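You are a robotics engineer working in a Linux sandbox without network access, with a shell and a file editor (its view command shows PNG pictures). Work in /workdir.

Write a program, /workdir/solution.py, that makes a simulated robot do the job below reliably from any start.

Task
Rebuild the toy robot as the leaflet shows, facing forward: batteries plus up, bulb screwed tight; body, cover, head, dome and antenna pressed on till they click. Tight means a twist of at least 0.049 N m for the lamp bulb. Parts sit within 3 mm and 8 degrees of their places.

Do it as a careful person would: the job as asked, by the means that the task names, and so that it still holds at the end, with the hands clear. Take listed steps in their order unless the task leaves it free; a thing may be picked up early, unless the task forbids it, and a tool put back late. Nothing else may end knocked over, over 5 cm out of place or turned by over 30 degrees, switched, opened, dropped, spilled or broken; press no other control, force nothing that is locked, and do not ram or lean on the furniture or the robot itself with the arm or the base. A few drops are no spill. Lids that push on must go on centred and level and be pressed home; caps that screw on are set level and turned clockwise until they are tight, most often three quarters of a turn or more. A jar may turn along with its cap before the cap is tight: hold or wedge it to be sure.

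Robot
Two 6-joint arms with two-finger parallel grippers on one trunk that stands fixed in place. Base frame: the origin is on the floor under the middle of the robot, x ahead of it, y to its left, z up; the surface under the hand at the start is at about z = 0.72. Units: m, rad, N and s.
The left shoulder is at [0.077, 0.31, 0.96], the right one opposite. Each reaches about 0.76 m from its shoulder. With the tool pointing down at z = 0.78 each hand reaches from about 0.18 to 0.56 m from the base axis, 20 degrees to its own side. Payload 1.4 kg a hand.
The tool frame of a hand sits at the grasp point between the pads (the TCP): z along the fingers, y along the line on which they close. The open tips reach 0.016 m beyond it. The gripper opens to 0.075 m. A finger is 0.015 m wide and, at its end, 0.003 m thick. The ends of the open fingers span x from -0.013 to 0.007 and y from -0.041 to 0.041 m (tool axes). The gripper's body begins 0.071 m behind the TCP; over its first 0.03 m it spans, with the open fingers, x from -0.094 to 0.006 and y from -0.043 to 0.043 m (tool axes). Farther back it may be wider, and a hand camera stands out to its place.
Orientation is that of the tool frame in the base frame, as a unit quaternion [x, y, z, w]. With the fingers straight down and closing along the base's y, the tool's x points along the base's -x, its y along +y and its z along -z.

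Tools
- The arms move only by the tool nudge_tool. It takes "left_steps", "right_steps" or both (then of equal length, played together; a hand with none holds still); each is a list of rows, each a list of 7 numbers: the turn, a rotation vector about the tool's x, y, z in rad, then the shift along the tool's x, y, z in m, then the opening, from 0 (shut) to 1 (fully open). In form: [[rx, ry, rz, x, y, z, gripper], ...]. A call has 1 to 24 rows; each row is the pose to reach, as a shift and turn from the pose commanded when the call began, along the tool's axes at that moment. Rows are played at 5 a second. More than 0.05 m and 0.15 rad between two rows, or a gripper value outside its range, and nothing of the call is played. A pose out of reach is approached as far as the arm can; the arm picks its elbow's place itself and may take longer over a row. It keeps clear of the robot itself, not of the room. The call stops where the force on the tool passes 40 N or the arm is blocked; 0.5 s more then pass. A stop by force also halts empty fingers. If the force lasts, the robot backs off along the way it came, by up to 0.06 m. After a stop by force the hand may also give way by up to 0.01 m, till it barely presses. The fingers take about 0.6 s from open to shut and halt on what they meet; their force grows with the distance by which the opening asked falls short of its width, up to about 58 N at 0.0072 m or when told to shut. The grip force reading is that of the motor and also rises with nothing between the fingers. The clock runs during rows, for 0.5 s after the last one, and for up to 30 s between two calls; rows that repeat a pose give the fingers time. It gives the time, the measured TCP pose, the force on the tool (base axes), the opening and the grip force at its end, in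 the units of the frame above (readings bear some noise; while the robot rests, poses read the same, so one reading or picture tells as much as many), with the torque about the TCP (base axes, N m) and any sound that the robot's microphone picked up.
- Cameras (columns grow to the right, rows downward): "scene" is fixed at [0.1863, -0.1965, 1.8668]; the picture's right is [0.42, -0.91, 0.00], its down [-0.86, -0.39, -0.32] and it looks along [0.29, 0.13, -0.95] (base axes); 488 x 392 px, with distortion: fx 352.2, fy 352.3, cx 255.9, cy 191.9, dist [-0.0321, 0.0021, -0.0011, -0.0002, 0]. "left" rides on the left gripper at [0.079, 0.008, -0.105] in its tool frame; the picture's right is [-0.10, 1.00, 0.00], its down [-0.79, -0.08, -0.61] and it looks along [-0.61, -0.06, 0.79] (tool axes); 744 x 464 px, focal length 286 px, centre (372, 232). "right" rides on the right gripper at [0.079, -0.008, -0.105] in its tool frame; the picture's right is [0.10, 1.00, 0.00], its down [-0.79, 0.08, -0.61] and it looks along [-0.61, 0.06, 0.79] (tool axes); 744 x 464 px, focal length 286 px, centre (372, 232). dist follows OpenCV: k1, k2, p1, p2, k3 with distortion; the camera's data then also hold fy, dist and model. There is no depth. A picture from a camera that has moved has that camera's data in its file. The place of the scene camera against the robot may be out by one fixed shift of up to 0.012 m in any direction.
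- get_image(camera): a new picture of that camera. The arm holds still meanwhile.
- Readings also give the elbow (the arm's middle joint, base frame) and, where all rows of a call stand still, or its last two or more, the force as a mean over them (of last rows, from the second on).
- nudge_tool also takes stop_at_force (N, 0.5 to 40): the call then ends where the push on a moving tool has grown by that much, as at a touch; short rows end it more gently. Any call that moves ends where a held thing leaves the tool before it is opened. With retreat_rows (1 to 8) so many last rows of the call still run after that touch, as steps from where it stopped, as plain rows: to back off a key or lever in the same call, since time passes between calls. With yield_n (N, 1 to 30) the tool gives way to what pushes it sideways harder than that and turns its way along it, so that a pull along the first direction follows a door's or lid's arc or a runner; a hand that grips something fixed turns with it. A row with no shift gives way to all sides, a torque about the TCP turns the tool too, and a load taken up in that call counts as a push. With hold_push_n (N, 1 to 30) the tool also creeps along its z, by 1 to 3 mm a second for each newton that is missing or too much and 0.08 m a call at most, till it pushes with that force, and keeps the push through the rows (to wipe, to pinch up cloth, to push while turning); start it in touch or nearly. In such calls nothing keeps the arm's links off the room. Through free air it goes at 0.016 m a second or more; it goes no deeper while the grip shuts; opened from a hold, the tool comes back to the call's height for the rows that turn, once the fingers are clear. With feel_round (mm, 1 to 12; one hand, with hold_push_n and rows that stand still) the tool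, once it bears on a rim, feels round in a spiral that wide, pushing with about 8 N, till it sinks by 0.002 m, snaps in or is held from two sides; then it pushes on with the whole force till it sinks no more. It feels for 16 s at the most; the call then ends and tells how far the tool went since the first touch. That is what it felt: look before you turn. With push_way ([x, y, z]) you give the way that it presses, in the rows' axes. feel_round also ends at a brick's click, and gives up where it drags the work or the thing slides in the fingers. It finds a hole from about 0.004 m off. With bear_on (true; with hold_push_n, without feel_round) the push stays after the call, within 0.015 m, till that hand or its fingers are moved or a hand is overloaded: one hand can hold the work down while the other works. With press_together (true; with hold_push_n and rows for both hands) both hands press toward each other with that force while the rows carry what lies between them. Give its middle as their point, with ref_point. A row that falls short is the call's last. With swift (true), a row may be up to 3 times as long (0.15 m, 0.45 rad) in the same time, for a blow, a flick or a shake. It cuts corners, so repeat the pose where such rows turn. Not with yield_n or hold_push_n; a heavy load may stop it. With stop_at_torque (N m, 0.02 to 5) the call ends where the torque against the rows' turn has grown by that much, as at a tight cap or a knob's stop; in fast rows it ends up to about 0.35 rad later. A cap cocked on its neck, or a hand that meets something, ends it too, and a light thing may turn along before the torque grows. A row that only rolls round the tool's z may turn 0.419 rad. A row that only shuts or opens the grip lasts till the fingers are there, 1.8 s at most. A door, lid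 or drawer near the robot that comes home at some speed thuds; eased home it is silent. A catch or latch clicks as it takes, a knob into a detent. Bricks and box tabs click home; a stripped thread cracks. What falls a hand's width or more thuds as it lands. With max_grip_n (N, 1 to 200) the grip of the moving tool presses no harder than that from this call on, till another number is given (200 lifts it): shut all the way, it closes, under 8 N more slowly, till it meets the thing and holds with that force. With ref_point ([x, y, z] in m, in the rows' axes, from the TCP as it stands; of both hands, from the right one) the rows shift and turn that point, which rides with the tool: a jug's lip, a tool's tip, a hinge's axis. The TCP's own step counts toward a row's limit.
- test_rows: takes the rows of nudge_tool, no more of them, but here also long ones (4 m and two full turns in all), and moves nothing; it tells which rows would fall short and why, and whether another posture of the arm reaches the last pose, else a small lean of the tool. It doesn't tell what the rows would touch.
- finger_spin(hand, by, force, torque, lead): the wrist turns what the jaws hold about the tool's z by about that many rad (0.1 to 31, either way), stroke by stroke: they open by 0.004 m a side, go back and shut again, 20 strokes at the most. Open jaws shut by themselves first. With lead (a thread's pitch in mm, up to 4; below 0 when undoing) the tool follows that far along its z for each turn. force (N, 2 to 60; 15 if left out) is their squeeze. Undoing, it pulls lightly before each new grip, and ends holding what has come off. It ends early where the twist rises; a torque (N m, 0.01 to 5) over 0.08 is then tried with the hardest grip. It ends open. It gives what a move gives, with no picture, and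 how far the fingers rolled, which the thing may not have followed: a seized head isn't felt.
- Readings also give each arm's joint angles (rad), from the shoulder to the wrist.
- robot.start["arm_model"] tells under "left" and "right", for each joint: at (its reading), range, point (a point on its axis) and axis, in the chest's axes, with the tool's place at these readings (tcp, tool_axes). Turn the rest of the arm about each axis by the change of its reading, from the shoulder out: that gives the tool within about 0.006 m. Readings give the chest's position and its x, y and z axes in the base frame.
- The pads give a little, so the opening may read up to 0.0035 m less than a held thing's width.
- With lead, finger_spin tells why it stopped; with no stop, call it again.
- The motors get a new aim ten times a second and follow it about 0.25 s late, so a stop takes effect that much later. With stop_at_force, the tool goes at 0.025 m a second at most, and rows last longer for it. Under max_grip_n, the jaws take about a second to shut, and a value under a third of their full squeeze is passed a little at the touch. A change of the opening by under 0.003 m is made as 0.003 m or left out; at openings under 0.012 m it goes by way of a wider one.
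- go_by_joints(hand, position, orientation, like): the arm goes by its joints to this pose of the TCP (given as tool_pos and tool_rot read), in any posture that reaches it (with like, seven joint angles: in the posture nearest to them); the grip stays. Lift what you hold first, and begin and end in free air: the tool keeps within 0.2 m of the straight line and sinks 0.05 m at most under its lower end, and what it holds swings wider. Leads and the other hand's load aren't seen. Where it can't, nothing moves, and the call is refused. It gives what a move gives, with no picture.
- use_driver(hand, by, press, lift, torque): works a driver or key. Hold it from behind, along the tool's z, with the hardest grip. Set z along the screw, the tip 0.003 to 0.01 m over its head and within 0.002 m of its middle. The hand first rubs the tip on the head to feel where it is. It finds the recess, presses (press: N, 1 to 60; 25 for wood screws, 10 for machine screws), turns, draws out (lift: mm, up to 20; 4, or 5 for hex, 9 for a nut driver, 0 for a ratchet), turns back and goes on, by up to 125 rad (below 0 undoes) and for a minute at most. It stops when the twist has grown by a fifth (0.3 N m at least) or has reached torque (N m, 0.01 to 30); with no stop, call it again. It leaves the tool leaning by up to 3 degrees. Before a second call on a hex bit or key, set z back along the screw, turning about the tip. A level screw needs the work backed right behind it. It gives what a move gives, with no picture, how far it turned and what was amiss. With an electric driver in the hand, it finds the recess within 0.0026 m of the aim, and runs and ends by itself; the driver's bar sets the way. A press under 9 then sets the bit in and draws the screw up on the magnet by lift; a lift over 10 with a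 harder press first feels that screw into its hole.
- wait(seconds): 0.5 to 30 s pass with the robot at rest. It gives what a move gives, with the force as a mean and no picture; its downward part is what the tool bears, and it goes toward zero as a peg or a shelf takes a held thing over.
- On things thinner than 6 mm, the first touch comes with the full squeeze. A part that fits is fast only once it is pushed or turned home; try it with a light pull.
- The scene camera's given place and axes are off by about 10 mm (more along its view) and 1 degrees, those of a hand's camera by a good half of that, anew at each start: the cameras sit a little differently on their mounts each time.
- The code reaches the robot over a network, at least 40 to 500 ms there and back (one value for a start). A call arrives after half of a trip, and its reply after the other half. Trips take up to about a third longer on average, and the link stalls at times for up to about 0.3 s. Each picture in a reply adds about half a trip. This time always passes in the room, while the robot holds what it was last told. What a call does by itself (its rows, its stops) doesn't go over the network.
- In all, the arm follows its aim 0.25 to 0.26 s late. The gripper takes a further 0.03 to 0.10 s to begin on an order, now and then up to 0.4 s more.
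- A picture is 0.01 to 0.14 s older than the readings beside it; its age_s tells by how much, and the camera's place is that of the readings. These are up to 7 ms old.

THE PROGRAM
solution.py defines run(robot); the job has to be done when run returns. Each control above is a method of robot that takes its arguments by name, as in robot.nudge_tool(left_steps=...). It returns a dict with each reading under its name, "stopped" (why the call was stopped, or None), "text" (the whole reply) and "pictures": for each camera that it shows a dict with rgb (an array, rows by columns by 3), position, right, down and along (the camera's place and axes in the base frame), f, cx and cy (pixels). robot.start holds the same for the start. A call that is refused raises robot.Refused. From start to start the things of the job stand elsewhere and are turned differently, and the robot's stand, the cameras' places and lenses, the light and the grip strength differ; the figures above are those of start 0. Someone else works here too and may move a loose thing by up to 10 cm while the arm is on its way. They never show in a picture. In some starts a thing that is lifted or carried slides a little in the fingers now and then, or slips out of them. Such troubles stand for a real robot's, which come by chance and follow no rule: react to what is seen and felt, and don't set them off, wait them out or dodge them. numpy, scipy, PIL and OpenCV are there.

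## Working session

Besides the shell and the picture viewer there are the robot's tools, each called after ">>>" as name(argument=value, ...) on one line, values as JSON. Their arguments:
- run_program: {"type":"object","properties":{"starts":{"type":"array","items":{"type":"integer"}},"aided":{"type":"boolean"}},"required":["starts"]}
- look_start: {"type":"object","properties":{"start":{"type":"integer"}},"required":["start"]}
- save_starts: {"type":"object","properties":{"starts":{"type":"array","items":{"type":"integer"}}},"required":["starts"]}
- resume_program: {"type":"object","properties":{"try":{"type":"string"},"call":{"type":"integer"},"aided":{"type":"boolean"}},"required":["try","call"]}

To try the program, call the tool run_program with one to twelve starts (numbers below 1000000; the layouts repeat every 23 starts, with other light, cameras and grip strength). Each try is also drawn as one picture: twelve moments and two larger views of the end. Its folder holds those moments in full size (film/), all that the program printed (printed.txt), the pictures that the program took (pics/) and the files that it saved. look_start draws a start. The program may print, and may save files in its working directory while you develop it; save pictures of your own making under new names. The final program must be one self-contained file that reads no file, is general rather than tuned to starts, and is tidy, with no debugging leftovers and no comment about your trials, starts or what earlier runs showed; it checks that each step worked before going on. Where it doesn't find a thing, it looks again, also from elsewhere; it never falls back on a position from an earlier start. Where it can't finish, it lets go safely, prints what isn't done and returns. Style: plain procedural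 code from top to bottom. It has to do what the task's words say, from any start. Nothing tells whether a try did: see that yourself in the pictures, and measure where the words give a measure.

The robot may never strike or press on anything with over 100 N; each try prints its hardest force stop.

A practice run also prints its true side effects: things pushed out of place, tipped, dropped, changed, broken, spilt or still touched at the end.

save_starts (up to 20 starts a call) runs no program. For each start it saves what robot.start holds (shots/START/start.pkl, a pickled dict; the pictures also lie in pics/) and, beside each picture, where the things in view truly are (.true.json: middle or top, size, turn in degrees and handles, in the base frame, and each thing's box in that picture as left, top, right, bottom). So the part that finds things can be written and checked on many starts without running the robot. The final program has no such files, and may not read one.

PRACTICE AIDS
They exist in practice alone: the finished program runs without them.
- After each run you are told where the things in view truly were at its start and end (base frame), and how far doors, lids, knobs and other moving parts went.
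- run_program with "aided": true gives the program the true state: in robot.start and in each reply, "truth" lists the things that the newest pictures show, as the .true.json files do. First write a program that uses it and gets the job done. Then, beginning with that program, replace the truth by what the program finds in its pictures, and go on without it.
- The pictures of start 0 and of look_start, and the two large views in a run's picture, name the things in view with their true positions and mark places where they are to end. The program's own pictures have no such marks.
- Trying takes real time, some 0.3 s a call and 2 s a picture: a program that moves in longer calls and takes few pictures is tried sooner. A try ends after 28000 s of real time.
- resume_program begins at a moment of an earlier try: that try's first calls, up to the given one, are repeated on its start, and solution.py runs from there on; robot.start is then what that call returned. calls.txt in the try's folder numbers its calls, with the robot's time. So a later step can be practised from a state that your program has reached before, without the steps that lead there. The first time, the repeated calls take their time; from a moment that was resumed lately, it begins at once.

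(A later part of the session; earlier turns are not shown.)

```bash
cd /workdir; cat src/j_run.py; cat src/f_motion.py
```

```text
# ---------------------------------------------------------------- The job

def troubles():
    return RuntimeError, LookupError, np.linalg.LinAlgError, now['robot'].Refused


def survey():
    for hand, swings in (('left', [0, -24]), ('right', [-15, 12])):
        for q in lookouts(hand, swings):
            with contextlib.suppress(RuntimeError):
                go(hand, q, 75 * MM)
                look(hand)
        with contextlib.suppress(RuntimeError):
            go(hand, home(hand))


def sighted(kind):
    """A loose part of a kind that is known and proves to be there, or None. One that has been moved already comes first, then the nearest."""
    for name in sorted(loose(kind), key=lambda name: (-frames[name].get('handled', 0), middle_of(name)[0])):
        if trust_in(name) and inspect(name):
            return name
    return None


def locate(kind):
    """Finds a loose part: where it was, else round about there, else anywhere on the table."""
    name = sighted(kind)
    places = [middle_of(other) * [1, 1, 0] for other in loose(kind)]
    grid = [np.array([x, y, 0]) for x in (0.28, 0.42, 0.56, 0.69) for y in np.arange(-0.5, 0.4, 0.14)]
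    start = places[0] if places else np.array([0.55, 0.2 if kind in ('leg', 'battery', 'panel', 'body') else -0.3, 0])
    for k, place in enumerate(places + sorted(grid, key=lambda place: np.linalg.norm(place - start))):
        if name:
            break
        with contextlib.suppress(RuntimeError):
            look_at(place + [(x, y, TABLE + 0.02) for x in (-0.04, 0.04) for y in (-0.04, 0.04)], 0.25 if k < len(places) else 0.19, 20)
            name = sighted(kind)
    if not name:
        raise LookupError(f'no {kind} is to be seen')
    return name


def make_way(name):
    """Sets a neighbour aside, or gives the thing or its foam a push. Tells whether there was such a thing to do."""
    other, push = way_out(name) or (None, None)
    if push:
        shove(other, *push[1:])
    elif other and inspect(other):
        move = plan(other, None)
        if move:
            pick(other, move)
            set_aside(other)
    frames[name].update(fumbles=0, handled=1)
    return other is not None


def set_aside(name):
    move = not frames[name]['misses'] and plan(name, None)
    if move:
        put_down(name, move['target'])
    else:
        put_back(name)


def advance(step):
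    """Takes a part one move nearer to its seat."""
    kind, held = step[0], riding('left') + riding('right')
    if frames.get('base', {}).get('lost'):
        frames['base'].pop('step', None)
        frames['base']['trust'] = 0
        frames[locate('base')].update(step=STEPS[0], lost=False)
    if held and (kind_of(held[0]) != kind or frames[held[0]]['misses']):
        return set_aside(held[0])
    if kind == 'head' and not held and abs(askew()) > 8 * DEG and now['turns'] < 3:
        now['turns'] += 1
        return turn_toy()
    name = held[0] if held else locate(kind)
    if not held:
        move = plan(name, step)
        if (move is None or frames[name]['fumbles'] > 1) and make_way(name):
            return
        if move is None:
            raise RuntimeError(f'the {kind} cannot be gripped as it lies')
        pick(name, move)
    frames[name]['handled'] = 1
    move = plan(name, step)
    if move is None:
        set_aside(name)
    elif move['last'] and kind != 'base':
        put_in(name, step, move['target'])
    else:
        put_down(name, move['target'])
        if move['last']:
            frames[name]['step'] = step


def finish(name, step):
    """Checks a part that has been put in, and presses or screws it if it needs that. Tells whether it is home."""
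    kind, frame = step[0], frames[name]
    if kind == 'base':
        off = off_seat(name, step) if inspect(name) else np.ones(6)
        if np.abs(off[:3]).max() > 8 * DEG or np.abs(off[3:]).max() > 0.015:
            del frame['step']
        return 'step' in frame
    look_at_toy(name, step, kind in LET_GO or frame['reviews'] > 0)
    off = off_seat(name, step)
    if (kind in CLICKS and now['clicks']) or (frame.get('tight') and off[5] < 2 * MM):
        return True
    astray = frame['misses'] or np.abs(off[:3]).max() > 12 * DEG or np.abs(off[3:5]).max() > 4 * MM or off[5] > (ENTRY[kind] + 2) * MM
    if kind not in CLICKS + ('bulb',) and off[5] < 2.2 * MM and not astray:
        return True
    if frame['reviews'] < (2 if astray else kind in LET_GO):
        return review(name, step)
    if astray or frame['presses'] > 3:
        return unseat(name, step)
    frame.update(presses=frame['presses'] + 1, reviews=0)
    if kind == 'bulb':
        frame['tight'] = screw_tight(name, step)
    else:
        (press_on_top if kind in CLICKS and frame['presses'] % 2 == (kind != 'antenna') else press_by_grip)(name, step)
        disturb(name, 1, [0.5, 0.5, 2 if kind in CLICKS else 5])
    return False


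def review(name, step):
    """Takes both cameras to new views of a part that does not seem to be in its seat."""
    frames[name]['reviews'] += 1
    for hand in (now['worker'], OTHER[now['worker']]):
        with contextlib.suppress(RuntimeError):
            watch_from_aside(hand, step, hand, [arms[OTHER[hand]]['q']])
    return False


def unseat(name, step):
    """Counts a part as loose again."""
    frames[name]['lift'] = hover_of(step[0])[2, 3] - off_seat(name, step)[5]
    del frames[name]['step']
    move_onto('room', name)
    raise RuntimeError(f'the {step[0]} is not in its seat')


def make_fast(name, step):
    """From now on the part counts as a piece of the toy."""
    if step[0] != 'base':
        enter(name, step[1], seat_of(step), spread_about(np.eye(4), foot_of(step[0]), [0.4, 0.4, 1.2], [0.35, 0.35, 0.25]))
    frames[name].update(home=True, rivals=[])


def recover():
    """After a mishap: forgets what has left the jaws, and backs the hands off."""
    for hand, arm in arms.items():
        for name in riding(hand):
            if has_slipped(name):
                move_onto('room', name)
                frames[name].update(pose=rise(TABLE + 0.02 - middle_of(name)[2]) @ where(name), trust=0, best=0, misses=1)
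        with contextlib.suppress(*troubles()):
            if not riding(hand) and arm['opening'] < arm['width'] - 1.5 * MM:
                set_jaws(hand, arm['width'] + 7 * MM)
            for _ in range(3 if riding(hand) else 1):
                if gap_at(hand, arm['q'], False) < 0.008:
                    glide(hand, rise(LIFT) @ where(hand), 0.005) if riding(hand) else draw_back(hand)
    for hand in SIDE:
        with contextlib.suppress(*troubles()):
            if hand != now.get('worker') and travel_of(arms[hand]['q'], home(hand)) > 0.03:
                go(hand, home(hand), beside=[])


def do_step(step):
    """Works at one step of the leaflet till it is done, or has failed too often."""
    now['failed'], mishaps = [], 0
    for _ in range(30):
        now['trying'] = []
        try:
            name = next((name for name in known() if frames[name].get('step') == step), None)
            if name is None:
                advance(step)
            elif finish(name, step):
                make_fast(name, step)
                return True
        except troubles() as trouble:
            print(f'Trouble: {trouble}.')
            now['failed'] += now['trying']
            mishaps += 6 if isinstance(trouble, LookupError) else 1
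            recover()
            if mishaps > 11:
                break
    return False


def stand_clear():
    """Puts down whatever is held, or else lets it go just over the table, and takes both hands away."""
    for hand in SIDE:
        with contextlib.suppress(*troubles()):
            for name in riding(hand):
                set_aside(name)
        with contextlib.suppress(*troubles()):
            go(hand, home(hand))
            for name in riding(hand):
                glide(hand, rise(TABLE + 0.002 - placed(where(hand), hand_balls(hand))[:, 2].min()) @ where(hand))
                let_go(name)
                go(hand, home(hand))


def run(robot):
    begin(robot)
    undone = STEPS
    try:
        for hand in SIDE:
            calibrate_camera(hand)
        survey()
        undone = list(itertools.dropwhile(do_step, STEPS))
    except troubles() as trouble:
        print(f'Trouble: {trouble}.')
    stand_clear()
    print('Not done: ' + ', '.join(step[0] for step in undone) + '.' if undone else 'The toy robot is built.')


# ---------------------------------------------------------------- Moving soft arms

STIFFNESS = np.array([80, 80, 80, 10, 10, 10.0])                # N m / rad
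FRICTION = np.array([5.5, 7, 4.5, 9, 9.5, 9]) * 1e-3            # how far an unloaded joint trails its aim as it slides
JUMP = np.array([1.2, 3, 3, 1.8, 1.8, 2]) * 1e-3                # how far off a short slide may end
CREEPING = np.array([0.055, 0.01, 0.025, 0.05, 0.035, 0.05])    # the share of a smaller lead that a joint makes up in a second
WEIGHTS = dict(base=5, body=1.4, cover=0.6, head=0.6, leg=0.45, battery=0.23, arm=0.25)  # N
SLIDES = np.array(list(itertools.product((False, True), repeat=6)))
ROW_TIME = 0.2


def leads(hand, q):
    """How far the aim must lead each joint to bear the weights, and how much farther to make it slide."""
    load = [(WEIGHTS.get(kind_of(name), 0.1), 6, apply(frames[name]['pose'], shape(name)['middle'])) for name in riding(hand)]
    own, load = own_weight(q), own_weight(q, load)
    return arms[hand]['bias'] - (0.04 * own + load) / STIFFNESS, FRICTION + np.abs(own + load) * [0, 0.14, 0.14, 0.07, 0.07, 0] / STIFFNESS


def at_rest(hand):
    """The aim that leaves the joints unstrained where they stand."""
    return arms[hand]['q'] + leads(hand, arms[hand]['q'])[0]


def rows_for(hand, aims):
    steps = inv(forward(hand, arms[hand]['aim'])) @ forward(hand, np.array(aims))
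    return [untwist(step).tolist() + [float(np.clip(arms[hand]['opening'] / (75 * MM), 0, 1))] for step in steps]


def play(hand, aims, opening=None, **options):
    """Plays joint aims as rows. After a stop the arm is eased where it stands."""
    arm = arms[hand]
    arm['opening'] = arm['opening'] if opening is None else min(opening, 75 * MM)
    aims, rows = np.clip(aims, LOWEST - [0, 0, 0.1, 0, 0, 0], HIGHEST), []
    for a, b in zip([arm['aim'], *aims], aims):
        step = inv(forward(hand, a)) @ forward(hand, b)
        rows += list(np.linspace(a, b, int(max(np.linalg.norm(step[:3, 3]) / 0.044, angle_of(step) / 0.135)) + 2)[1:])
    for first in range(0, len(rows), 24):
        reply = now['robot'].nudge_tool(**{hand + '_steps': rows_for(hand, rows[first:first + 24])}, **options)
        take_in(reply)
        arm['aim'] = rows[:first + 24][-1]
        if reply['stopped'] or 'out of reach' in reply['text']:
            ease(hand)
            raise RuntimeError(f'the {hand} arm was stopped ({reply["stopped"] or "out of reach"})')


def ease(hand):
    """Sets the arm's aim to where it stands."""
    arms[hand]['aim'] = np.clip(at_rest(hand), LOWEST - [0, 0, 0.1, 0, 0, 0], HIGHEST)
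    T = forward(hand, arms[hand]['aim'])
    try:
        take_in(now['robot'].go_by_joints(hand=hand, position=T[:3, 3].tolist(), orientation=Rotation.from_matrix(T[:3, :3]).as_quat().tolist(),
                                          like=list(now['reply'][hand + '_joint angles'])))
    except now['robot'].Refused:
        print(f'The {hand} arm could not be eased.')


def follow(hand, way, opening=None, **options):
    """Leads the joints along a way by as much as they trail, and leaves them unstrained at its end."""
    arm, (bearing, friction) = arms[hand], leads(hand, way)
    steps, sense = np.diff([arm['q'], *way], axis=0), [np.zeros(6)]
    for step in steps:
        sense.append(np.clip(sense[-1] + step / 0.003, -1, 1))
    aims = way + bearing + friction * sense[1:]
    play(hand, [*aims, aims[-1], aims[-1], way[-1] + bearing[-1]], opening, **options)
    return np.abs(steps[-5:].sum(0)) > 0.02


def glide(hand, T, pace=0.008, opening=None, **options):
    """Moves the tool in a straight line, by so much a row."""
    start = where(hand)
    change = untwist(inv(start) @ T)
    count = int(max(np.linalg.norm(change[3:]), 0.1 * np.linalg.norm(change[:3])) / pace) + 2
    way = joints_for(hand, np.array([start @ twist(change * (k + 1) / count) for k in range(count)]))
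    if leeway(way).min() < -0.02:
        raise RuntimeError(f'a pose is out of the {hand} arm\'s reach')
    follow(hand, way, opening, **options)


def passable(hand, way, then):
    """Asks the robot whether an arm could go this way, and then the other arm that, without meeting each other or its body."""
    way, other = way[np.linspace(len(way) - 1, 0, min(len(way), 20)).astype(int)[::-1]], OTHER[hand]
    rows = {hand + '_steps': rows_for(hand, [*way] + [way[-1]] * len(then)), other + '_steps': rows_for(other, [arms[other]['aim']] * len(way) + [*then])}
    return 'would meet' not in now['robot'].test_rows(**rows)['text']


def go(hand, goal, opening=None, beside=None):
    """Takes the arm to these joint angles by a clear way, slowly where that is narrow.

    The other arm makes room if it must, unless it is to stay and to go on through the joint angles given as beside.
    """
    arm, other = arms[hand], OTHER[hand]
    if opening is not None and abs(opening - arm['opening']) > 2 * MM and not riding(hand):
        set_jaws(hand, opening)
    found = find_way(hand, goal)
    if found is None or not passable(hand, found[0], beside or []):
        if beside is None and travel_of(arms[other]['q'], home(other)) > 0.03:
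            go(other, home(other), beside=[])
            return go(hand, goal, beside=[])
        raise RuntimeError(f'the {hand} arm has no clear way')
    way = np.vstack([arm['q'], found[0]])
    pace = np.minimum(np.clip(1.4 * found[1], 0.01, 0.04), 0.007 + 0.7 * travel_of(way[1:], goal))
    rows = np.r_[0, np.cumsum(travel_of(way[1:], way[:-1]) / pace)]
    times = np.linspace(0, rows[-1], int(rows[-1]) + 2)[1:]
    slid = follow(hand, np.array([np.interp(times, rows, joint) for joint in way.T]).T)
    if np.abs(arm['q'] - goal).max() > 0.06:
        ease(hand)
        raise RuntimeError(f'the {hand} arm fell short')
    arm.update(bias=arm['bias'] + 0.08 * slid * np.clip(goal - arm['q'], -0.008, 0.008), drag=np.zeros((2, 6)))


def home(hand):
    return backward(hand, shift([0.29, 0.4 * SIDE[hand], 0.97]) @ DOWN)


def claim(hand, *tools):
    """Notes where a hand is about to work, and sends the other arm home if that stands close to there."""
    q, other = joints_for(hand, np.array(tools)), OTHER[hand]
    now.update(trying=[(hand, q[0])], worker=hand)
    if gap_to_arm(other, arms[other]['q'], all_balls(hand, q)).min() < 0.028:
        go(other, home(other), beside=[])


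def set_jaws(hand, opening, **options):
    play(hand, [arms[hand]['aim']], opening, **options)


def relax(hand):
    """Takes the strain off the joints where they stand."""
    play(hand, np.linspace(arms[hand]['aim'], at_rest(hand), 4)[1:])


def point_rates(hand, point):
    """How each joint turns the tool and shifts one of its points, in the room's axes."""
    q = arms[hand]['q']
    return adjoint(inv(pose(where(hand)[:3, :3].T, point))) @ jacobian(hand, q + joint_error(hand, q))


def miss_of(hand, T, point):
    """The turn and the shift of one of the tool's points that are still to be made, in the room's axes."""
    tool = where(hand)
    return np.r_[untwist(T @ inv(tool))[:3], apply(T, point) - apply(tool, point)]


def inch(hand, miss, rates):
    """Makes up a small miss by sliding as few joints as will do; the others creep, with leads too small to make them jump."""
    arm, (bearing, friction) = arms[hand], leads(hand, arms[hand]['q'])
    counts = np.where(SLIDES.any(1), 7, 18)
    reach = np.where(SLIDES, 0.03, 0.6 * friction * CREEPING * ROW_TIME * counts[:, None])
    scaled = rates * reach[:, None]
    pulls = np.linalg.inv(np.eye(6) + scaled @ np.swapaxes(scaled, 1, 2)) @ miss
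    best = np.argmin(pulls @ miss + SLIDES @ np.sum((rates * JUMP) ** 2, 0))
    step, slides, count, start = reach[best] * (pulls[best] @ scaled[best]), SLIDES[best], counts[best], arm['q']
    way, share = ((step > 0).astype(int), np.arange(6)), CREEPING * ROW_TIME * count
    trail = friction + arm['drag'][way]
    lead = np.where(slides, trail, np.minimum(1.5 * np.abs(step) / share, 0.6 * trail)) * np.sign(step)
    step = np.where(slides, step, lead * share)
    aims = start + bearing + lead + np.outer(np.minimum(np.arange(count) / (count - 4), 1), step)
    play(hand, [*aims, start + bearing + step])
    slid = slides | ((arm['q'] - start - step) * np.sign(step) > 0.002)
    arm['drag'][way] = np.where(slid, np.clip((aims[-1] - bearing - arm['q']) * np.sign(step) - friction, -0.005, 0.008), arm['drag'][way])


def bring(hand, T, point, degrees, millimetres, tries=5):
    """Brings the tool and one of its points this near to a pose."""
    weight = 1 / np.sqrt(np.diag(spread(degrees, millimetres)))
    if np.linalg.norm(miss_of(hand, T, point)[3:]) > 0.007:
        glide(hand, T, 0.005)
    for _ in range(tries):
        if np.linalg.norm(weight * miss_of(hand, T, point)) > 1:
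            inch(hand, weight * miss_of(hand, T, point), weight[:, None] * point_rates(hand, point))


def dip(hand, point, depth):
    """Lowers or raises a point of the tool by the shoulder alone. The other joints stick, so it keeps its line."""
    only, step = np.eye(6)[1], -depth / point_rates(hand, point)[5, 1]
    lead = at_rest(hand) + only * np.sign(step) * (leads(hand, arms[hand]['q'])[1] + arms[hand]['drag'][int(step > 0)])
    play(hand, [lead + only * step * share for share in (0, 0.25, 0.5, 0.75, 1, 1, 1)] + [at_rest(hand) + only * step])


def press(hand, point, force, sway=0.0):
    """Bears straight down with a point of the tool, each joint leading by as much as it will give, and may sway round (both in N)."""
    give, friction = point_rates(hand, point)[3:] / STIFFNESS, leads(hand, arms[hand]['q'])[1]
    aim = at_rest(hand) - force * give[2] - friction * np.tanh(force * give[2] / 0.015)
    sides = sway * np.array([(np.cos(a), np.sin(a)) for a in np.arange(12) * np.pi / 5]) @ give[:2]
    circle = aim + sides + FRICTION * np.tanh(sides / 0.004) if sway else []
    play(hand, [*np.linspace(arms[hand]['aim'], aim, 5)[1:], *circle, aim, aim])


def push_along(hand, goal, way):
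    """Pushes with the fingertips along a way to a pose, a little harder each time that they stick."""
    force, before = 0.5, np.inf
    for _ in range(22):
        left = miss_of(hand, goal, TIPS_END)[3:] @ way
        if left < 3 * MM:
            break
        force, before = min(force + (before - left < 3.5 * MM), 12), left
        q = joints_for(hand, shift(-way * max(left - 8 * MM, 0)) @ goal)
        (bearing, friction), lead = leads(hand, q), force * way @ point_rates(hand, TIPS_END)[3:] / STIFFNESS
        aim = q + bearing + lead + friction * np.tanh((q - arms[hand]['q'] + lead) / 0.006)
        play(hand, [*np.linspace(arms[hand]['aim'], aim, 4)[1:], aim])
    relax(hand)
```

```bash
cd /workdir; cat src/h_plan.py src/e_room.py
```

```text
# ---------------------------------------------------------------- Choosing grips, and stops on the table to change them

Z = 2
WORK = shift([0.32, -0.04, TABLE]) @ turn(2, -135 * DEG)  # where both hands reach the whole toy
STEPS = [  # the leaflet: a kind of part, what it goes on, its place there (mm) and its turn (degrees)
    ('base', 'room', (0, 0, 0), 0), ('leg', 'base', (20, 0, 30), 0), ('leg', 'base', (-20, 0, 30), 0), ('body', 'base', (0, 0, 80), 0),
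    ('battery', 'body', (18, 5.3, 32.5), 0), ('battery', 'body', (-18, 5.3, 32.5), 0), ('panel', 'body', (0, -20.6, 22.5), 0),
    ('cover', 'body', (0, 0, 70), 0), ('arm', 'cover', (51.1, 0, -44), 0), ('arm', 'cover', (-51.1, 0, -44), 180),
    ('head', 'cover', (0, 0, 20), 0), ('bulb', 'head', (0, 0, 32), 0), ('dome', 'head', (0, 0, 40), 0), ('antenna', 'dome', (0, 0, 31), 0)]
ENTRY = dict(base=0, leg=64, body=14, battery=37.5, panel=47.5, cover=5, arm=16, head=10, bulb=8, dome=3, antenna=8)  # mm over the seat: first touch
IN = dict(leg=61.5, body=11.5, battery=35.2, panel=45.2, cover=3.4, arm=13.9, head=8.8, bulb=5.8, dome=2.4, antenna=6.2)  # and: its foot is in
LET_GO = dict(leg=(0, 12, 24, 36), battery=(0, 8, 16), panel=(0, 8, 16))  # mm over the seat, for parts that slide home by themselves
CLICKS = ('body', 'cover', 'head', 'dome', 'antenna')
GRIPS = dict(  # the axis along which the jaws close, the width, a cost, and points for the pads' middle (mm)
    base=[(X, 48, 0, [(0, 0, 76)]), (X, 8, 0.7, [(20, 0, 76), (-20, 0, 76)]), (Y, 8, 1.5, [(20, 0, 76), (-20, 0, 76)])],
    leg=[(X, 26, 0, [(0, 0, 25), (0, 0, 37)]), (Y, 30, 0, [(0, 0, 25), (0, 0, 37)]), (Z, 50, 0.5, [(0, 0, 25)])],
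    body=[(Y, 52.6, 0, [(x, 0, z) for x in (-30, 30) for z in (35, 52)]), (Z, 70, 0.5, [(0, 8, 35)]),
          (Z, 70, 0.8, [(x, 16, 35) for x in (-19, 0, 19)])],
    battery=[(X, 14.2, 0, [(0, 0, 38)]), (X, 14.2, 0.2, [(0, 0, 26)])],
    panel=[(Y, 4, 0, [(0, 0, 52)]), (X, 48.8, 0.6, [(0, 0, 50), (0, 0, 32)])],
    cover=[(Y, 52.4, 0, [(0, 0, 12)]), (X, 12, 0.6, [(0, 0, 25)]), (Y, 12, 0.6, [(0, 0, 25)]), (Y, 24, 2, [(-51, 0, 12), (51, 0, 12)])],
    arm=[(Y, 18, 0, [(9, 0, 70), (21, 0, 70)]), (X, 40, 0.4, [(11, 0, 70)]), (Y, 15, 0.6, [(22.3, 0, 50)])],
    head=[(Y, 44, 0, [(0, 0, 22)]), (X, 56, 0.5, [(0, 0, 21.7)])],
    bulb=[(X, 14.6, 0, [(0, 0, 18)]), (Z, 29, 1, [(0, 0, 14.5)])],
    dome=[(X, 39.6, 0, [(0, 0, 14)]), (X, 13.6, 0.3, [(0, 0, 35)])],
    antenna=[(X, 11.6, 0, [(0, 0, 13.5)]), (X, 3.6, 1, [(0, 0, 28)]), (Z, 48, 2, [(0, 0, 24)])])
PADS = [(-1, 2, 0), (-1, 9, 0.2), (-1, 11.5, 0.5), (3, 12, 0.8), (-4.5, 12, 0.8)]  # where that point lies on the pads (x, z), and a cost
SLIM = ('leg', 'battery', 'panel', 'cover', 'arm', 'bulb', 'antenna')  # kinds that may be held at the very tips
RESTS = dict(  # the ways in which a kind may be put down
    base=[UP], leg=[UP, (X, 90), (Y, 90)], body=[UP, (Y, 90), (Y, -90), (X, 90)], battery=[UP], panel=[], cover=[UP], arm=[(X, 90), (X, -90)],
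    head=[UP, (X, 90), (X, -90), (X, 180)], bulb=[(X, 90)], dome=[UP, (X, 90)], antenna=[(X, 90)])
SPOTS = [(0.33, 0.13), (0.33, -0.21), (0.33, 0.21), (0.32, -0.33), (0.41, 0.2), (0.40, -0.27), (0.33, -0.44), (0.41, 0.08), (0.48, -0.07)]
LIFT, PICK = 0.03, 2.5


def seat_of(step):
    """A step's place in the frame of what it goes on."""
    kind, _, place, angle = step
    return WORK if kind == 'base' else shift(np.multiply(place, MM)) @ turn(2, angle * DEG)


def hover_of(kind):
    """Where a part waits, in the frame of its seat."""
    return shift([0.008 * (kind == 'arm'), 0, ENTRY[kind] * MM + dict(dome=0.03, base=0.02, cover=0.02).get(kind, 0.012)])


def symmetries(kind):
    """The turns that leave a thing the same."""
    if kind == 'leg':
        return np.array([rise(0.025) @ turn(0, a) @ turn(2, b) @ rise(-0.025) for a in (0, np.pi) for b in (0, np.pi)])
    return turn(2, np.arange(0, 360, 15 if kind in ROUND else 360) * DEG)


def opening_for(width):
    return min(width + 7 * MM, 75 * MM)


@functools.cache
def grips_of(kind):
    """The poses of the tool on a thing, in its frame, and their widths and costs."""
    grips = []
    for axis, width, cost, points in GRIPS[kind]:
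        closing = [turn(2, -np.pi / 2), np.eye(4), turn(0, np.pi / 2)][axis]
        for point, flip, (x, z, more) in itertools.product(points, (0, np.pi), PADS[:5 if kind in SLIM else 2]):
            tools = shift(np.multiply(point, MM)) @ closing @ turn(1, np.arange(48) * 7.5 * DEG) @ turn(2, flip) @ shift([-x * MM, 0, -z * MM])
            gaps = [gap_to(model_of(kind), np.eye(4), placed(tools @ rise(-back), gripper_balls(round(opening))))
                    for back, opening in zip((0, 0.012, 0.025, 0.04), [width + 3] + [opening_for(width * MM) / MM] * 3)]
            grips += [(T, width * MM, cost + more) for T in tools[np.min(gaps, 0) > 0.3 * MM]]
    return [np.array(column) for column in zip(*grips)]


def costs_at(name, places, grips, widths, moves):
    """For each place (a set of equal poses of the thing), hand and grip: the cost of holding it there, and the best of the poses.

    The hand must be free to draw back, and to make the given moves in the room's frame.
    """
    cost = np.full(places.shape[:2] + (2, len(grips)), np.inf, np.float32)
    backs = back_of(kind_of(name), grips)
    for k, poses in enumerate(places):
        tools = poses[:, None] @ grips
        lean = np.arccos(np.clip(-tools[..., 2, 2], -1, 1))
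        low = (tools[..., 2, :] @ np.array([[0.088, 0, -0.116, 1], [-0.084, 0, -0.06, 1]]).T - [0.025, 0.009]).min(-1) < TABLE
        index = np.argwhere(~low & (lean < 96 * DEG))
        tools, lean = tools[tuple(index.T)], lean[tuple(index.T)]
        for h, hand in enumerate(SIDE):
            some = np.flatnonzero(leeway(backward(hand, tools)) > -0.02)
            stages = np.stack([tools[some], tools[some] @ rise(-backs[index[some, 1]])] + [move @ tools[some] for move in moves], 1)
            q = joints_for(hand, stages)
            room = np.minimum(leeway(q[:, 0]), leeway(q[:, 1:]).min(1) + 0.035)
            shunned = sum((travel_of(q[:, 0], failed) < 0.07 for other, failed in now['failed'] if other == hand), np.zeros(len(q)))
            for width in np.unique(widths[index[some[room > 0.05], 1]]):
                few = np.flatnonzero((room > 0.05) & (widths[index[some, 1]] == width))
                balls = gripper_balls(round(opening_for(width) / MM))
                gap = gap_to_room(np.concatenate([placed(stages[few, 0], balls), arm_balls(hand, q[few, 0])], 1), [name])
                few, gap = few[gap > 1 * MM], gap[gap > 1 * MM]
                if len(few):
                    later = np.concatenate([placed(stages[few, 1:], balls[::2]), arm_balls(hand, q[few, 1:])], 2)
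                    gap = np.minimum(gap, gap_to_room(later, [name]).min(1) - 1 * MM)
                    pose_index, grip_index = index[some[few]].T
                    cost[k, pose_index, h, grip_index] = np.where(gap > 1 * MM, 0, np.inf) + 0.6 * (lean[some[few]] / (45 * DEG)) ** 2 \
                        + 1.5 * ramp(gap, 7 * MM, 1 * MM) ** 2 + ramp(room[few], 0.25, 0.05) ** 2 + shunned[few] ** 2
    return cost.min(1), cost.argmin(1)


def rests_for(name, most):
    """Sets of equal poses in which a thing could be put down on the free part of the table."""
    kind, places = kind_of(name), []
    reach = np.hypot(*np.ptp(shape(name)['corners'], axis=0)[[0, 2]]) / 2
    spots = [(x, y) for x, y in SPOTS if gap_to_room(np.array([[x + a, y + b, TABLE + 0.021, 0] for a in (-reach, 0, reach) for b in (-reach, 0, reach)]),
             [name]) > 0.02 and np.hypot(x - WORK[0, 3], y - WORK[1, 3]) > 0.1 + reach]
    for (x, y), way in itertools.product(spots[:most], RESTS[kind]):
        equal = symmetries(kind) if way == UP or kind not in ROUND else np.array([np.eye(4)] * 23 + [turn(2, np.pi)])
        places += [shift([x, y, TABLE]) @ heading @ lying(kind, way) @ equal for heading in headings(kind, way, 22.5)]
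    return np.array(places)


def grip_cost(name, other=None, move=np.eye(4)):
    """How hard a thing is to take as it lies, or would be if it or another thing were moved so."""
    (grips, widths, extra), moved = grips_of(kind_of(name)), frames[other or name]
    before, moved['pose'] = moved['pose'], move @ moved['pose']
    cost = costs_at(name, (where(name) @ symmetries(kind_of(name)))[None], grips, widths, [rise(LIFT)])[0] + extra
    moved['pose'] = before
    return cost.min()


def easiest(name, grips, width, moves, extra=0):
    """The cost, the hand and the grip, of those given, that suit a thing best where it stands."""
    cost = costs_at(name, where(name)[None, None], grips, np.full(len(grips), width), moves)[0][0] + extra
    h, g = np.unravel_index(cost.argmin(), cost.shape)
    return cost[h, g], list(SIDE)[h], grips[g]


def lies_on(foam, name):
    return (np.abs(apply(inv(where(foam)), middle_of(name))[:2]) < [0.1, 0.095]).all()


def slide_of(name, point, way, length):
    """The move that a thing on the table makes when it is pushed at a point."""
    move, middle, gyration = np.eye(4), middle_of(name), 0.52 * shape(name)['radius']
    for _ in range(8):
        arm = move[:3, :3] @ (point - middle) * [1, 1, 0]
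        pace = (gyration ** 2 * way + arm * (arm @ way)) / (gyration ** 2 + arm @ arm) * length / 8
        move = shift(apply(move, middle) + pace) @ turn(2, np.cross(arm, pace)[2] / gyration ** 2) @ shift(-apply(move, middle)) @ move
    return move


def shoves_of(name):
    """The pushes with shut fingers that a thing on the table allows: cost, hand, the tool's first pose, way, travel and the thing's move."""
    corners = apply(where(name), shape(name)['corners'])
    low, high = corners[:, 2].min(), corners[:, 2].max()
    height = TABLE + 0.007 if name in FOAMS else max(TABLE + 0.007, 0.6 * low + 0.4 * high)
    ring = np.c_[cv2.boxPoints(cv2.minAreaRect(np.float32(corners[:, :2] / MM))) * MM, np.full(4, height)]
    tools = turn(2, np.arange(12) * 30 * DEG)[:, None, None] @ turn(1, np.pi - np.array([0, 20, 35, 48, 60]) * DEG)[:, None] \
        @ turn(2, np.arange(4) * 90 * DEG) @ shift(-TIPS_END)
    balls = placed(where(name), thing_balls(name))
    neighbours = [other for other in known() if other != name and gap_to(shape(other), where(other), balls) < AMPLE and not (
        (other in FOAMS and low > TABLE + 0.008) or (name in FOAMS and lies_on(name, other)))]
    shares, lengths = ([0.35, 0.5, 0.65], [0.022]) if name in FOAMS else ([0.14, 0.5, 0.86], [0.02, 0.04])
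    for (a, b), share, length in itertools.product(zip(ring, np.roll(ring, 1, 0)), shares, lengths):
        point, way = a + share * (b - a), unit(ring.mean(0) - (a + b) / 2)
        move, starts = slide_of(name, point, way, length), shift(point - 0.012 * way) @ tools.reshape(-1, 4, 4)
        gaps = gap_to(shape(name), where(name), placed(starts, gripper_balls(0)))
        starts, gaps = starts[gaps > 4 * MM], gaps[gaps > 4 * MM]
        blocked = any(gap_to(shape(other), where(other), placed(move, balls)) < min(gap_to(shape(other), where(other), balls), 0.004) - 0.003
                      for other in neighbours)
        strays = np.linalg.norm(apply(move, middle_of(name)) - middle_of(name) + frames[name].get('shoved', 0)) > 0.04
        if len(starts) and not blocked and not (name in FOAMS and strays):
            cost, hand, grip = easiest(name, inv(where(name)) @ starts, -7 * MM, [shift(way * (length + 0.008))])
            yield cost, hand, where(name) @ grip, way, length + gap_to(shape(name), where(name), placed(where(name) @ grip, gripper_balls(0))), move


def way_out(name):
    """The best way to a thing that is hard to grip: another part to set aside, or a thing and a push for it. None if nothing helps."""
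    near = [other for other in riding('room') if other != name and 'step' not in frames[other]
            and np.linalg.norm(middle_of(other) - middle_of(name)) < 0.13 + shape(other)['radius']]
    ways = [(grip_cost(name) - 0.5, None)]
    for other in near:
        if grip_cost(name, other, rise(1.0)) < ways[0][0] - 0.5:
            if other in FOAMS:
                ways += [(grip_cost(name, other, shove[5]) + 0.4 * shove[0], (other, shove)) for shove in shoves_of(other) if shove[0] < np.inf]
            elif RESTS[kind_of(other)]:
                ways += [(grip_cost(name, other, rise(1.0)) + 0.4 * grip_cost(other), (other, None))]
    for shove in shoves_of(name):
        if shove[0] < np.inf:
            balls = placed(rise(0.02) @ shove[5] @ where(name), thing_balls(name))
            far = min(np.linalg.norm(apply(shove[5], middle_of(name)) - shoulder(hand)) for hand in SIDE)
            ways += [(min(grip_cost(name, name, shove[5]), 30 * far - 50 * gap_to_room(balls, [name])) + 0.4 * shove[0] + 1, (name, shove))]
    return min(ways, key=lambda way: way[0])[1]


def plan(name, step):
    """The next move toward a step's seat (with no step: out of the way), or None if there is none.

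    It gives the cost, the hand, the grip and its width, and the pose in which to leave the thing: either on the table or over its seat.
    """
    kind, holder = kind_of(name), frames[name]['on']
    grips, widths, extra = grips_of(kind)
    extra = np.tile(extra, (2, 1))
    if holder in SIDE:
        grips, widths = np.r_[grips, [inv(frames[name]['pose'])]], np.r_[widths, frames[name]['width']]
        extra = np.c_[extra, [np.inf, np.inf]]
        start, turned = np.full(extra.shape, np.inf), np.zeros(extra.shape, int)
        start[list(SIDE).index(holder), -1] = 0
    else:
        start, turned = (a[0] for a in costs_at(name, (where(name) @ symmetries(kind))[None], grips, widths, [rise(LIFT)]))
        start = start + extra
    if start.min() == np.inf:
        return None
    value, targets = np.full(start.shape, np.inf), np.zeros(start.shape + (4, 4))
    if step:
        seat, heights = where(step[1]) @ seat_of(step), np.multiply(LET_GO.get(kind, [0]), MM)
        for height in heights:
            places = seat @ rise(height) @ symmetries(kind)
            cost, best = (a[0] for a in costs_at(name, places[None], grips, widths, [seat @ hover_of(kind) @ rise(-height) @ inv(seat)]))
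            cost = cost + 20 * height + 1.2 * (kind in CLICKS) * ((places[best] @ grips)[..., 2, 2] > -np.cos(32 * DEG))
            targets[cost < value], value = places[best][cost < value], np.minimum(cost, value)
    direct = value
    places = rests_for(name, 5) if (start + value).min() > PICK + 2 else []
    if len(places):
        cost, best = costs_at(name, places, grips, widths, [rise(LIFT)])
        onward = np.zeros(len(places))
        for _ in range(3 if step else 0):
            onward = PICK + (cost + extra + value).min((1, 2))
            value = np.minimum(value, (cost + onward[:, None, None]).min(0))
        via = cost + onward[:, None, None]
        value, stop = np.minimum(direct, via.min(0)), via.argmin(0)
        targets[value < direct] = places[stop, np.take_along_axis(best, stop[None], 0)[0]][value < direct]
    h, g = np.unravel_index(np.argmin(start + value), start.shape)
    if start[h, g] + value[h, g] < np.inf:
        return dict(cost=start[h, g] + value[h, g], hand=list(SIDE)[h], grip=grips[g], width=widths[g], turn=symmetries(kind)[turned[h, g]],
                    target=targets[h, g], last=value[h, g] == direct[h, g])


# ---------------------------------------------------------------- Keeping clear of things

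AMPLE = 0.03
APART = 0.01  # more room between the two arms
PLATE = (0.16, 0.86)  # how far forward and up the plate goes on which the arms stand


@functools.cache
def gripper_balls(opening):
    """Balls (x, y, z, radius) that fill the fingers and then the gripper's body and camera, for an opening in mm."""
    balls = []
    for z, count in ((13.5, 4), (9.5, 5), (5, 5), (0, 5), (-6, 5), (-13, 5), (-22, 4), (-32, 4), (-44, 3), (-57, 4)):
        x, inner, outer = np.reshape([np.interp(-z, -FINGER[:, 0], column) for column in FINGER[:, 1:].T], (2, 3)).T
        radius = (outer - inner) / 2
        ends = np.c_[x + radius * BOTH, inner + radius + opening / 2, [z, z], radius]
        balls += [ball * [1, s, 1, 1] for ball in np.linspace(*ends, count) for s in BOTH]
    balls += [(x, y, -77, 16) for x in (-80, -56, -32, -8) for y in (-34, -12, 12, 34)]
    balls += [(x, y, -60, 8) for x in (-84, -68) for y in np.linspace(-1, 1, 6) * max(30, opening / 2 + 13)]
    balls += [(-44, 0, z, 34) for z in (-110, -140, -170)] + [(0, 0, -105, 15), (25, 0, -108, 15), (52, 0, -112, 16), (88, 0, -116, 24)]
    return np.array(balls) * MM


def depth_of(kind, grips):
    """How far back from each grip the fingers are clear of the thing."""
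    model = model_of(kind)
    x, _, z, _ = np.moveaxis(placed(inv(grips), np.pad(np.vstack([model['skin'][:150, :3], model['corners']]), ((0, 0), (0, 1)))), -1, 0)
    return np.where(x < 9 * MM, 15 * MM + np.minimum(x + 7 * MM, 0) - z, 0).max(-1)


def back_of(kind, grips):
    """From how far back the hand sets out for each grip."""
    return np.maximum(depth_of(kind, grips) + 0.012, 0.03)


def placed(T, balls):
    points = balls[:, :3] @ np.swapaxes(T[..., :3, :3], -1, -2) + T[..., None, :3, 3]
    return np.concatenate([points, np.broadcast_to(balls[:, 3:], points.shape[:-1] + (1,))], -1)


def thing_balls(name):
    points = np.vstack([shape(name)['skin'][:60, :3], shape(name)['corners'][::len(shape(name)['corners']) // 24 + 1]])
    return np.c_[points, np.zeros(len(points))]


def hand_balls(hand):
    """The gripper and what it holds, in the tool's frame."""
    load = [placed(frames[name]['pose'], thing_balls(name)) for name in riding(hand)]
    return np.vstack([gripper_balls(round(arms[hand]['width'] / MM))] + load)


def arm_balls(hand, q):
    links = link_poses(hand, q + joint_error(hand, q))
    elbow, wrist, last = (links[i][..., :3, 3] for i in (2, 3, 4))
    points = np.stack([elbow + (wrist - elbow) * k / 4 for k in range(5)] + [last], -2)
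    motors = placed(links[3], np.array([(60, 0, -40, 30)]) * MM), placed(links[4], np.array([(70, 0, -5, 36)]) * MM)
    return np.concatenate([np.concatenate([points, np.full(points.shape[:-1] + (1,), 0.045)], -1), *motors], -2)


def all_balls(hand, q):
    return np.concatenate([placed(tool_at(hand, q), hand_balls(hand)), arm_balls(hand, q)], -2)


def gap_to(model, T, balls):
    """The least distance from each set of balls to a model at T, up to an ample one."""
    flat, prisms = balls.reshape(-1, 4), model['prisms']
    gap = np.full(len(flat), AMPLE)
    points = apply(inv(T), flat[:, :3])
    low, high = model['corners'].min(0), model['corners'].max(0)
    near = np.flatnonzero(np.maximum(low - points, points - high).max(1) < flat[:, 3] + AMPLE)
    d = np.abs(points[near, None] - prisms[:, :3]) - prisms[:, 3:6]
    side = np.linalg.norm(np.maximum(d[..., :2], 0), axis=2) + np.minimum(d[..., :2].max(2), 0) - prisms[:, 6]
    d = np.hypot(np.maximum(side, 0), np.maximum(d[..., 2], 0)) + np.minimum(np.maximum(side, d[..., 2]), 0)
    gap[near] = np.minimum(AMPLE, d.min(1) - flat[near, 3])
    return gap.reshape(balls.shape[:-1]).min(-1)


def gap_to_room(balls, leave_out=()):
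    """The same to the table, the robot's plate and shoulders, and all that stands about."""
    x, y, z, radius = np.moveaxis(balls, -1, 0)
    plate = np.max([x - PLATE[0], z - PLATE[1], 0.71 * (x + z - sum(PLATE))], 0)
    shoulders = np.maximum(np.hypot(x - 0.06, np.abs(y) - 0.3) - 0.05, z - 1.05)
    gap = np.minimum((np.min([z - TABLE, plate, shoulders], 0) - radius).min(-1), AMPLE)
    low, high = (balls[..., :3] - balls[..., 3:]).reshape(-1, 3).min(0), (balls[..., :3] + balls[..., 3:]).reshape(-1, 3).max(0)
    for name in known() + ['shop'] * ('shop' in now):
        T = now['shop'] if name == 'shop' else where(name)
        middle = apply(T, shape(name)['middle'])
        if name not in leave_out and np.linalg.norm(middle - np.clip(middle, low, high)) < shape(name)['radius'] + AMPLE:
            gap = np.minimum(gap, gap_to(shape(name), T, balls))
    return gap


def gap_to_arm(hand, q, balls):
    """The same to an arm at these joint angles."""
    own = hand_balls(hand)
    own = np.vstack([placed(tool_at(hand, q), own[(own[:, 3] > 0.005) | (np.arange(len(own)) % 5 == 0)]), arm_balls(hand, q)])
    flat = balls.reshape(-1, 4)
    gap = np.full(len(flat), AMPLE)
    reach = flat[:, 3:] + 0.045 + APART + AMPLE
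    near = np.flatnonzero(((flat[:, :3] > own[:, :3].min(0) - reach) & (flat[:, :3] < own[:, :3].max(0) + reach)).all(1))
    gap[near] = np.minimum(AMPLE, (cdist(flat[near, :3], own[:, :3]) - own[:, 3]).min(1) - flat[near, 3] - APART)
    return gap.reshape(balls.shape[:-1]).min(-1)


def gap_at(hand, q, other_arm=True):
    """How clear of everything the arm, with its jaws and load as they are, would be at these joint angles."""
    balls = all_balls(hand, q)
    gap = gap_to_room(balls, riding(hand) + riding(OTHER[hand]))
    return np.minimum(gap, gap_to_arm(OTHER[hand], arms[OTHER[hand]]['q'], balls)) if other_arm else gap


def travel_of(a, b):
    """About how far (m) the gripper goes between two sets of joint angles."""
    return np.linalg.norm((a - b) * [0.45, 0.45, 0.35, 0.2, 0.17, 0.1], axis=-1)


def find_way(hand, goal):
    """Closely spaced joint angles that lead clear of everything to the goal, and the gap at each; None if there is no way."""
    ends = np.array([arms[hand]['q'], goal])
    tools, end_gaps = tool_at(hand, ends), gap_at(hand, ends)
    if end_gaps[1] < -2 * MM:
        return None
    inward = unit((shoulder(hand) - tools[:, :3, 3]) * [1, 1, 0])
    asides = [shift(inward * back + [0, 0, up]) @ tools for up in (0.02, 0.05, 0.1, 0.17) for back in (0, 0.04, 0.12)]
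    asides += [tools @ rise(-back) for back in (0.03, 0.07, 0.12)]
    chance = np.random.default_rng(1)
    strays = ends[0] + chance.random((50, 1)) * (ends[1] - ends[0]) + chance.normal([0, -0.4, 0.1, 0, 0, 0], 0.3, (50, 6))
    nodes = np.vstack([joints_for(hand, np.vstack(asides)), strays])
    nodes = nodes[leeway(nodes) > 0.05]
    nodes = np.vstack([ends, nodes[gap_at(hand, nodes) > min(0.008, end_gaps.min())]])
    cost, legs = travel_of(nodes[:, None], nodes) + 0.04, {}
    for _ in range(150):
        came_from, route = dijkstra(cost, indices=1, return_predecessors=True)[1], [0]
        while route[-1] > 1 or len(route) == 1:
            route.append(came_from[route[-1]])
        if route[-1] < 0:
            return None
        for a, b in zip(route, route[1:]):
            if (a, b) not in legs:
                q = np.linspace(nodes[a], nodes[b], int(travel_of(nodes[a], nodes[b]) / 0.008) + 2)[1:]
                legs[a, b] = q, gap_at(hand, q)
                needed = np.minimum(0.018, (end_gaps - 2 * MM + 0.15 * travel_of(q[:, None], ends)).min(1))
                if (legs[a, b][1] < needed).any():
                    cost[a, b] = cost[b, a] = np.inf
                    break
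        else:
            return [np.concatenate(part) for part in zip(*[legs[leg] for leg in zip(route, route[1:])])]
    return None
```

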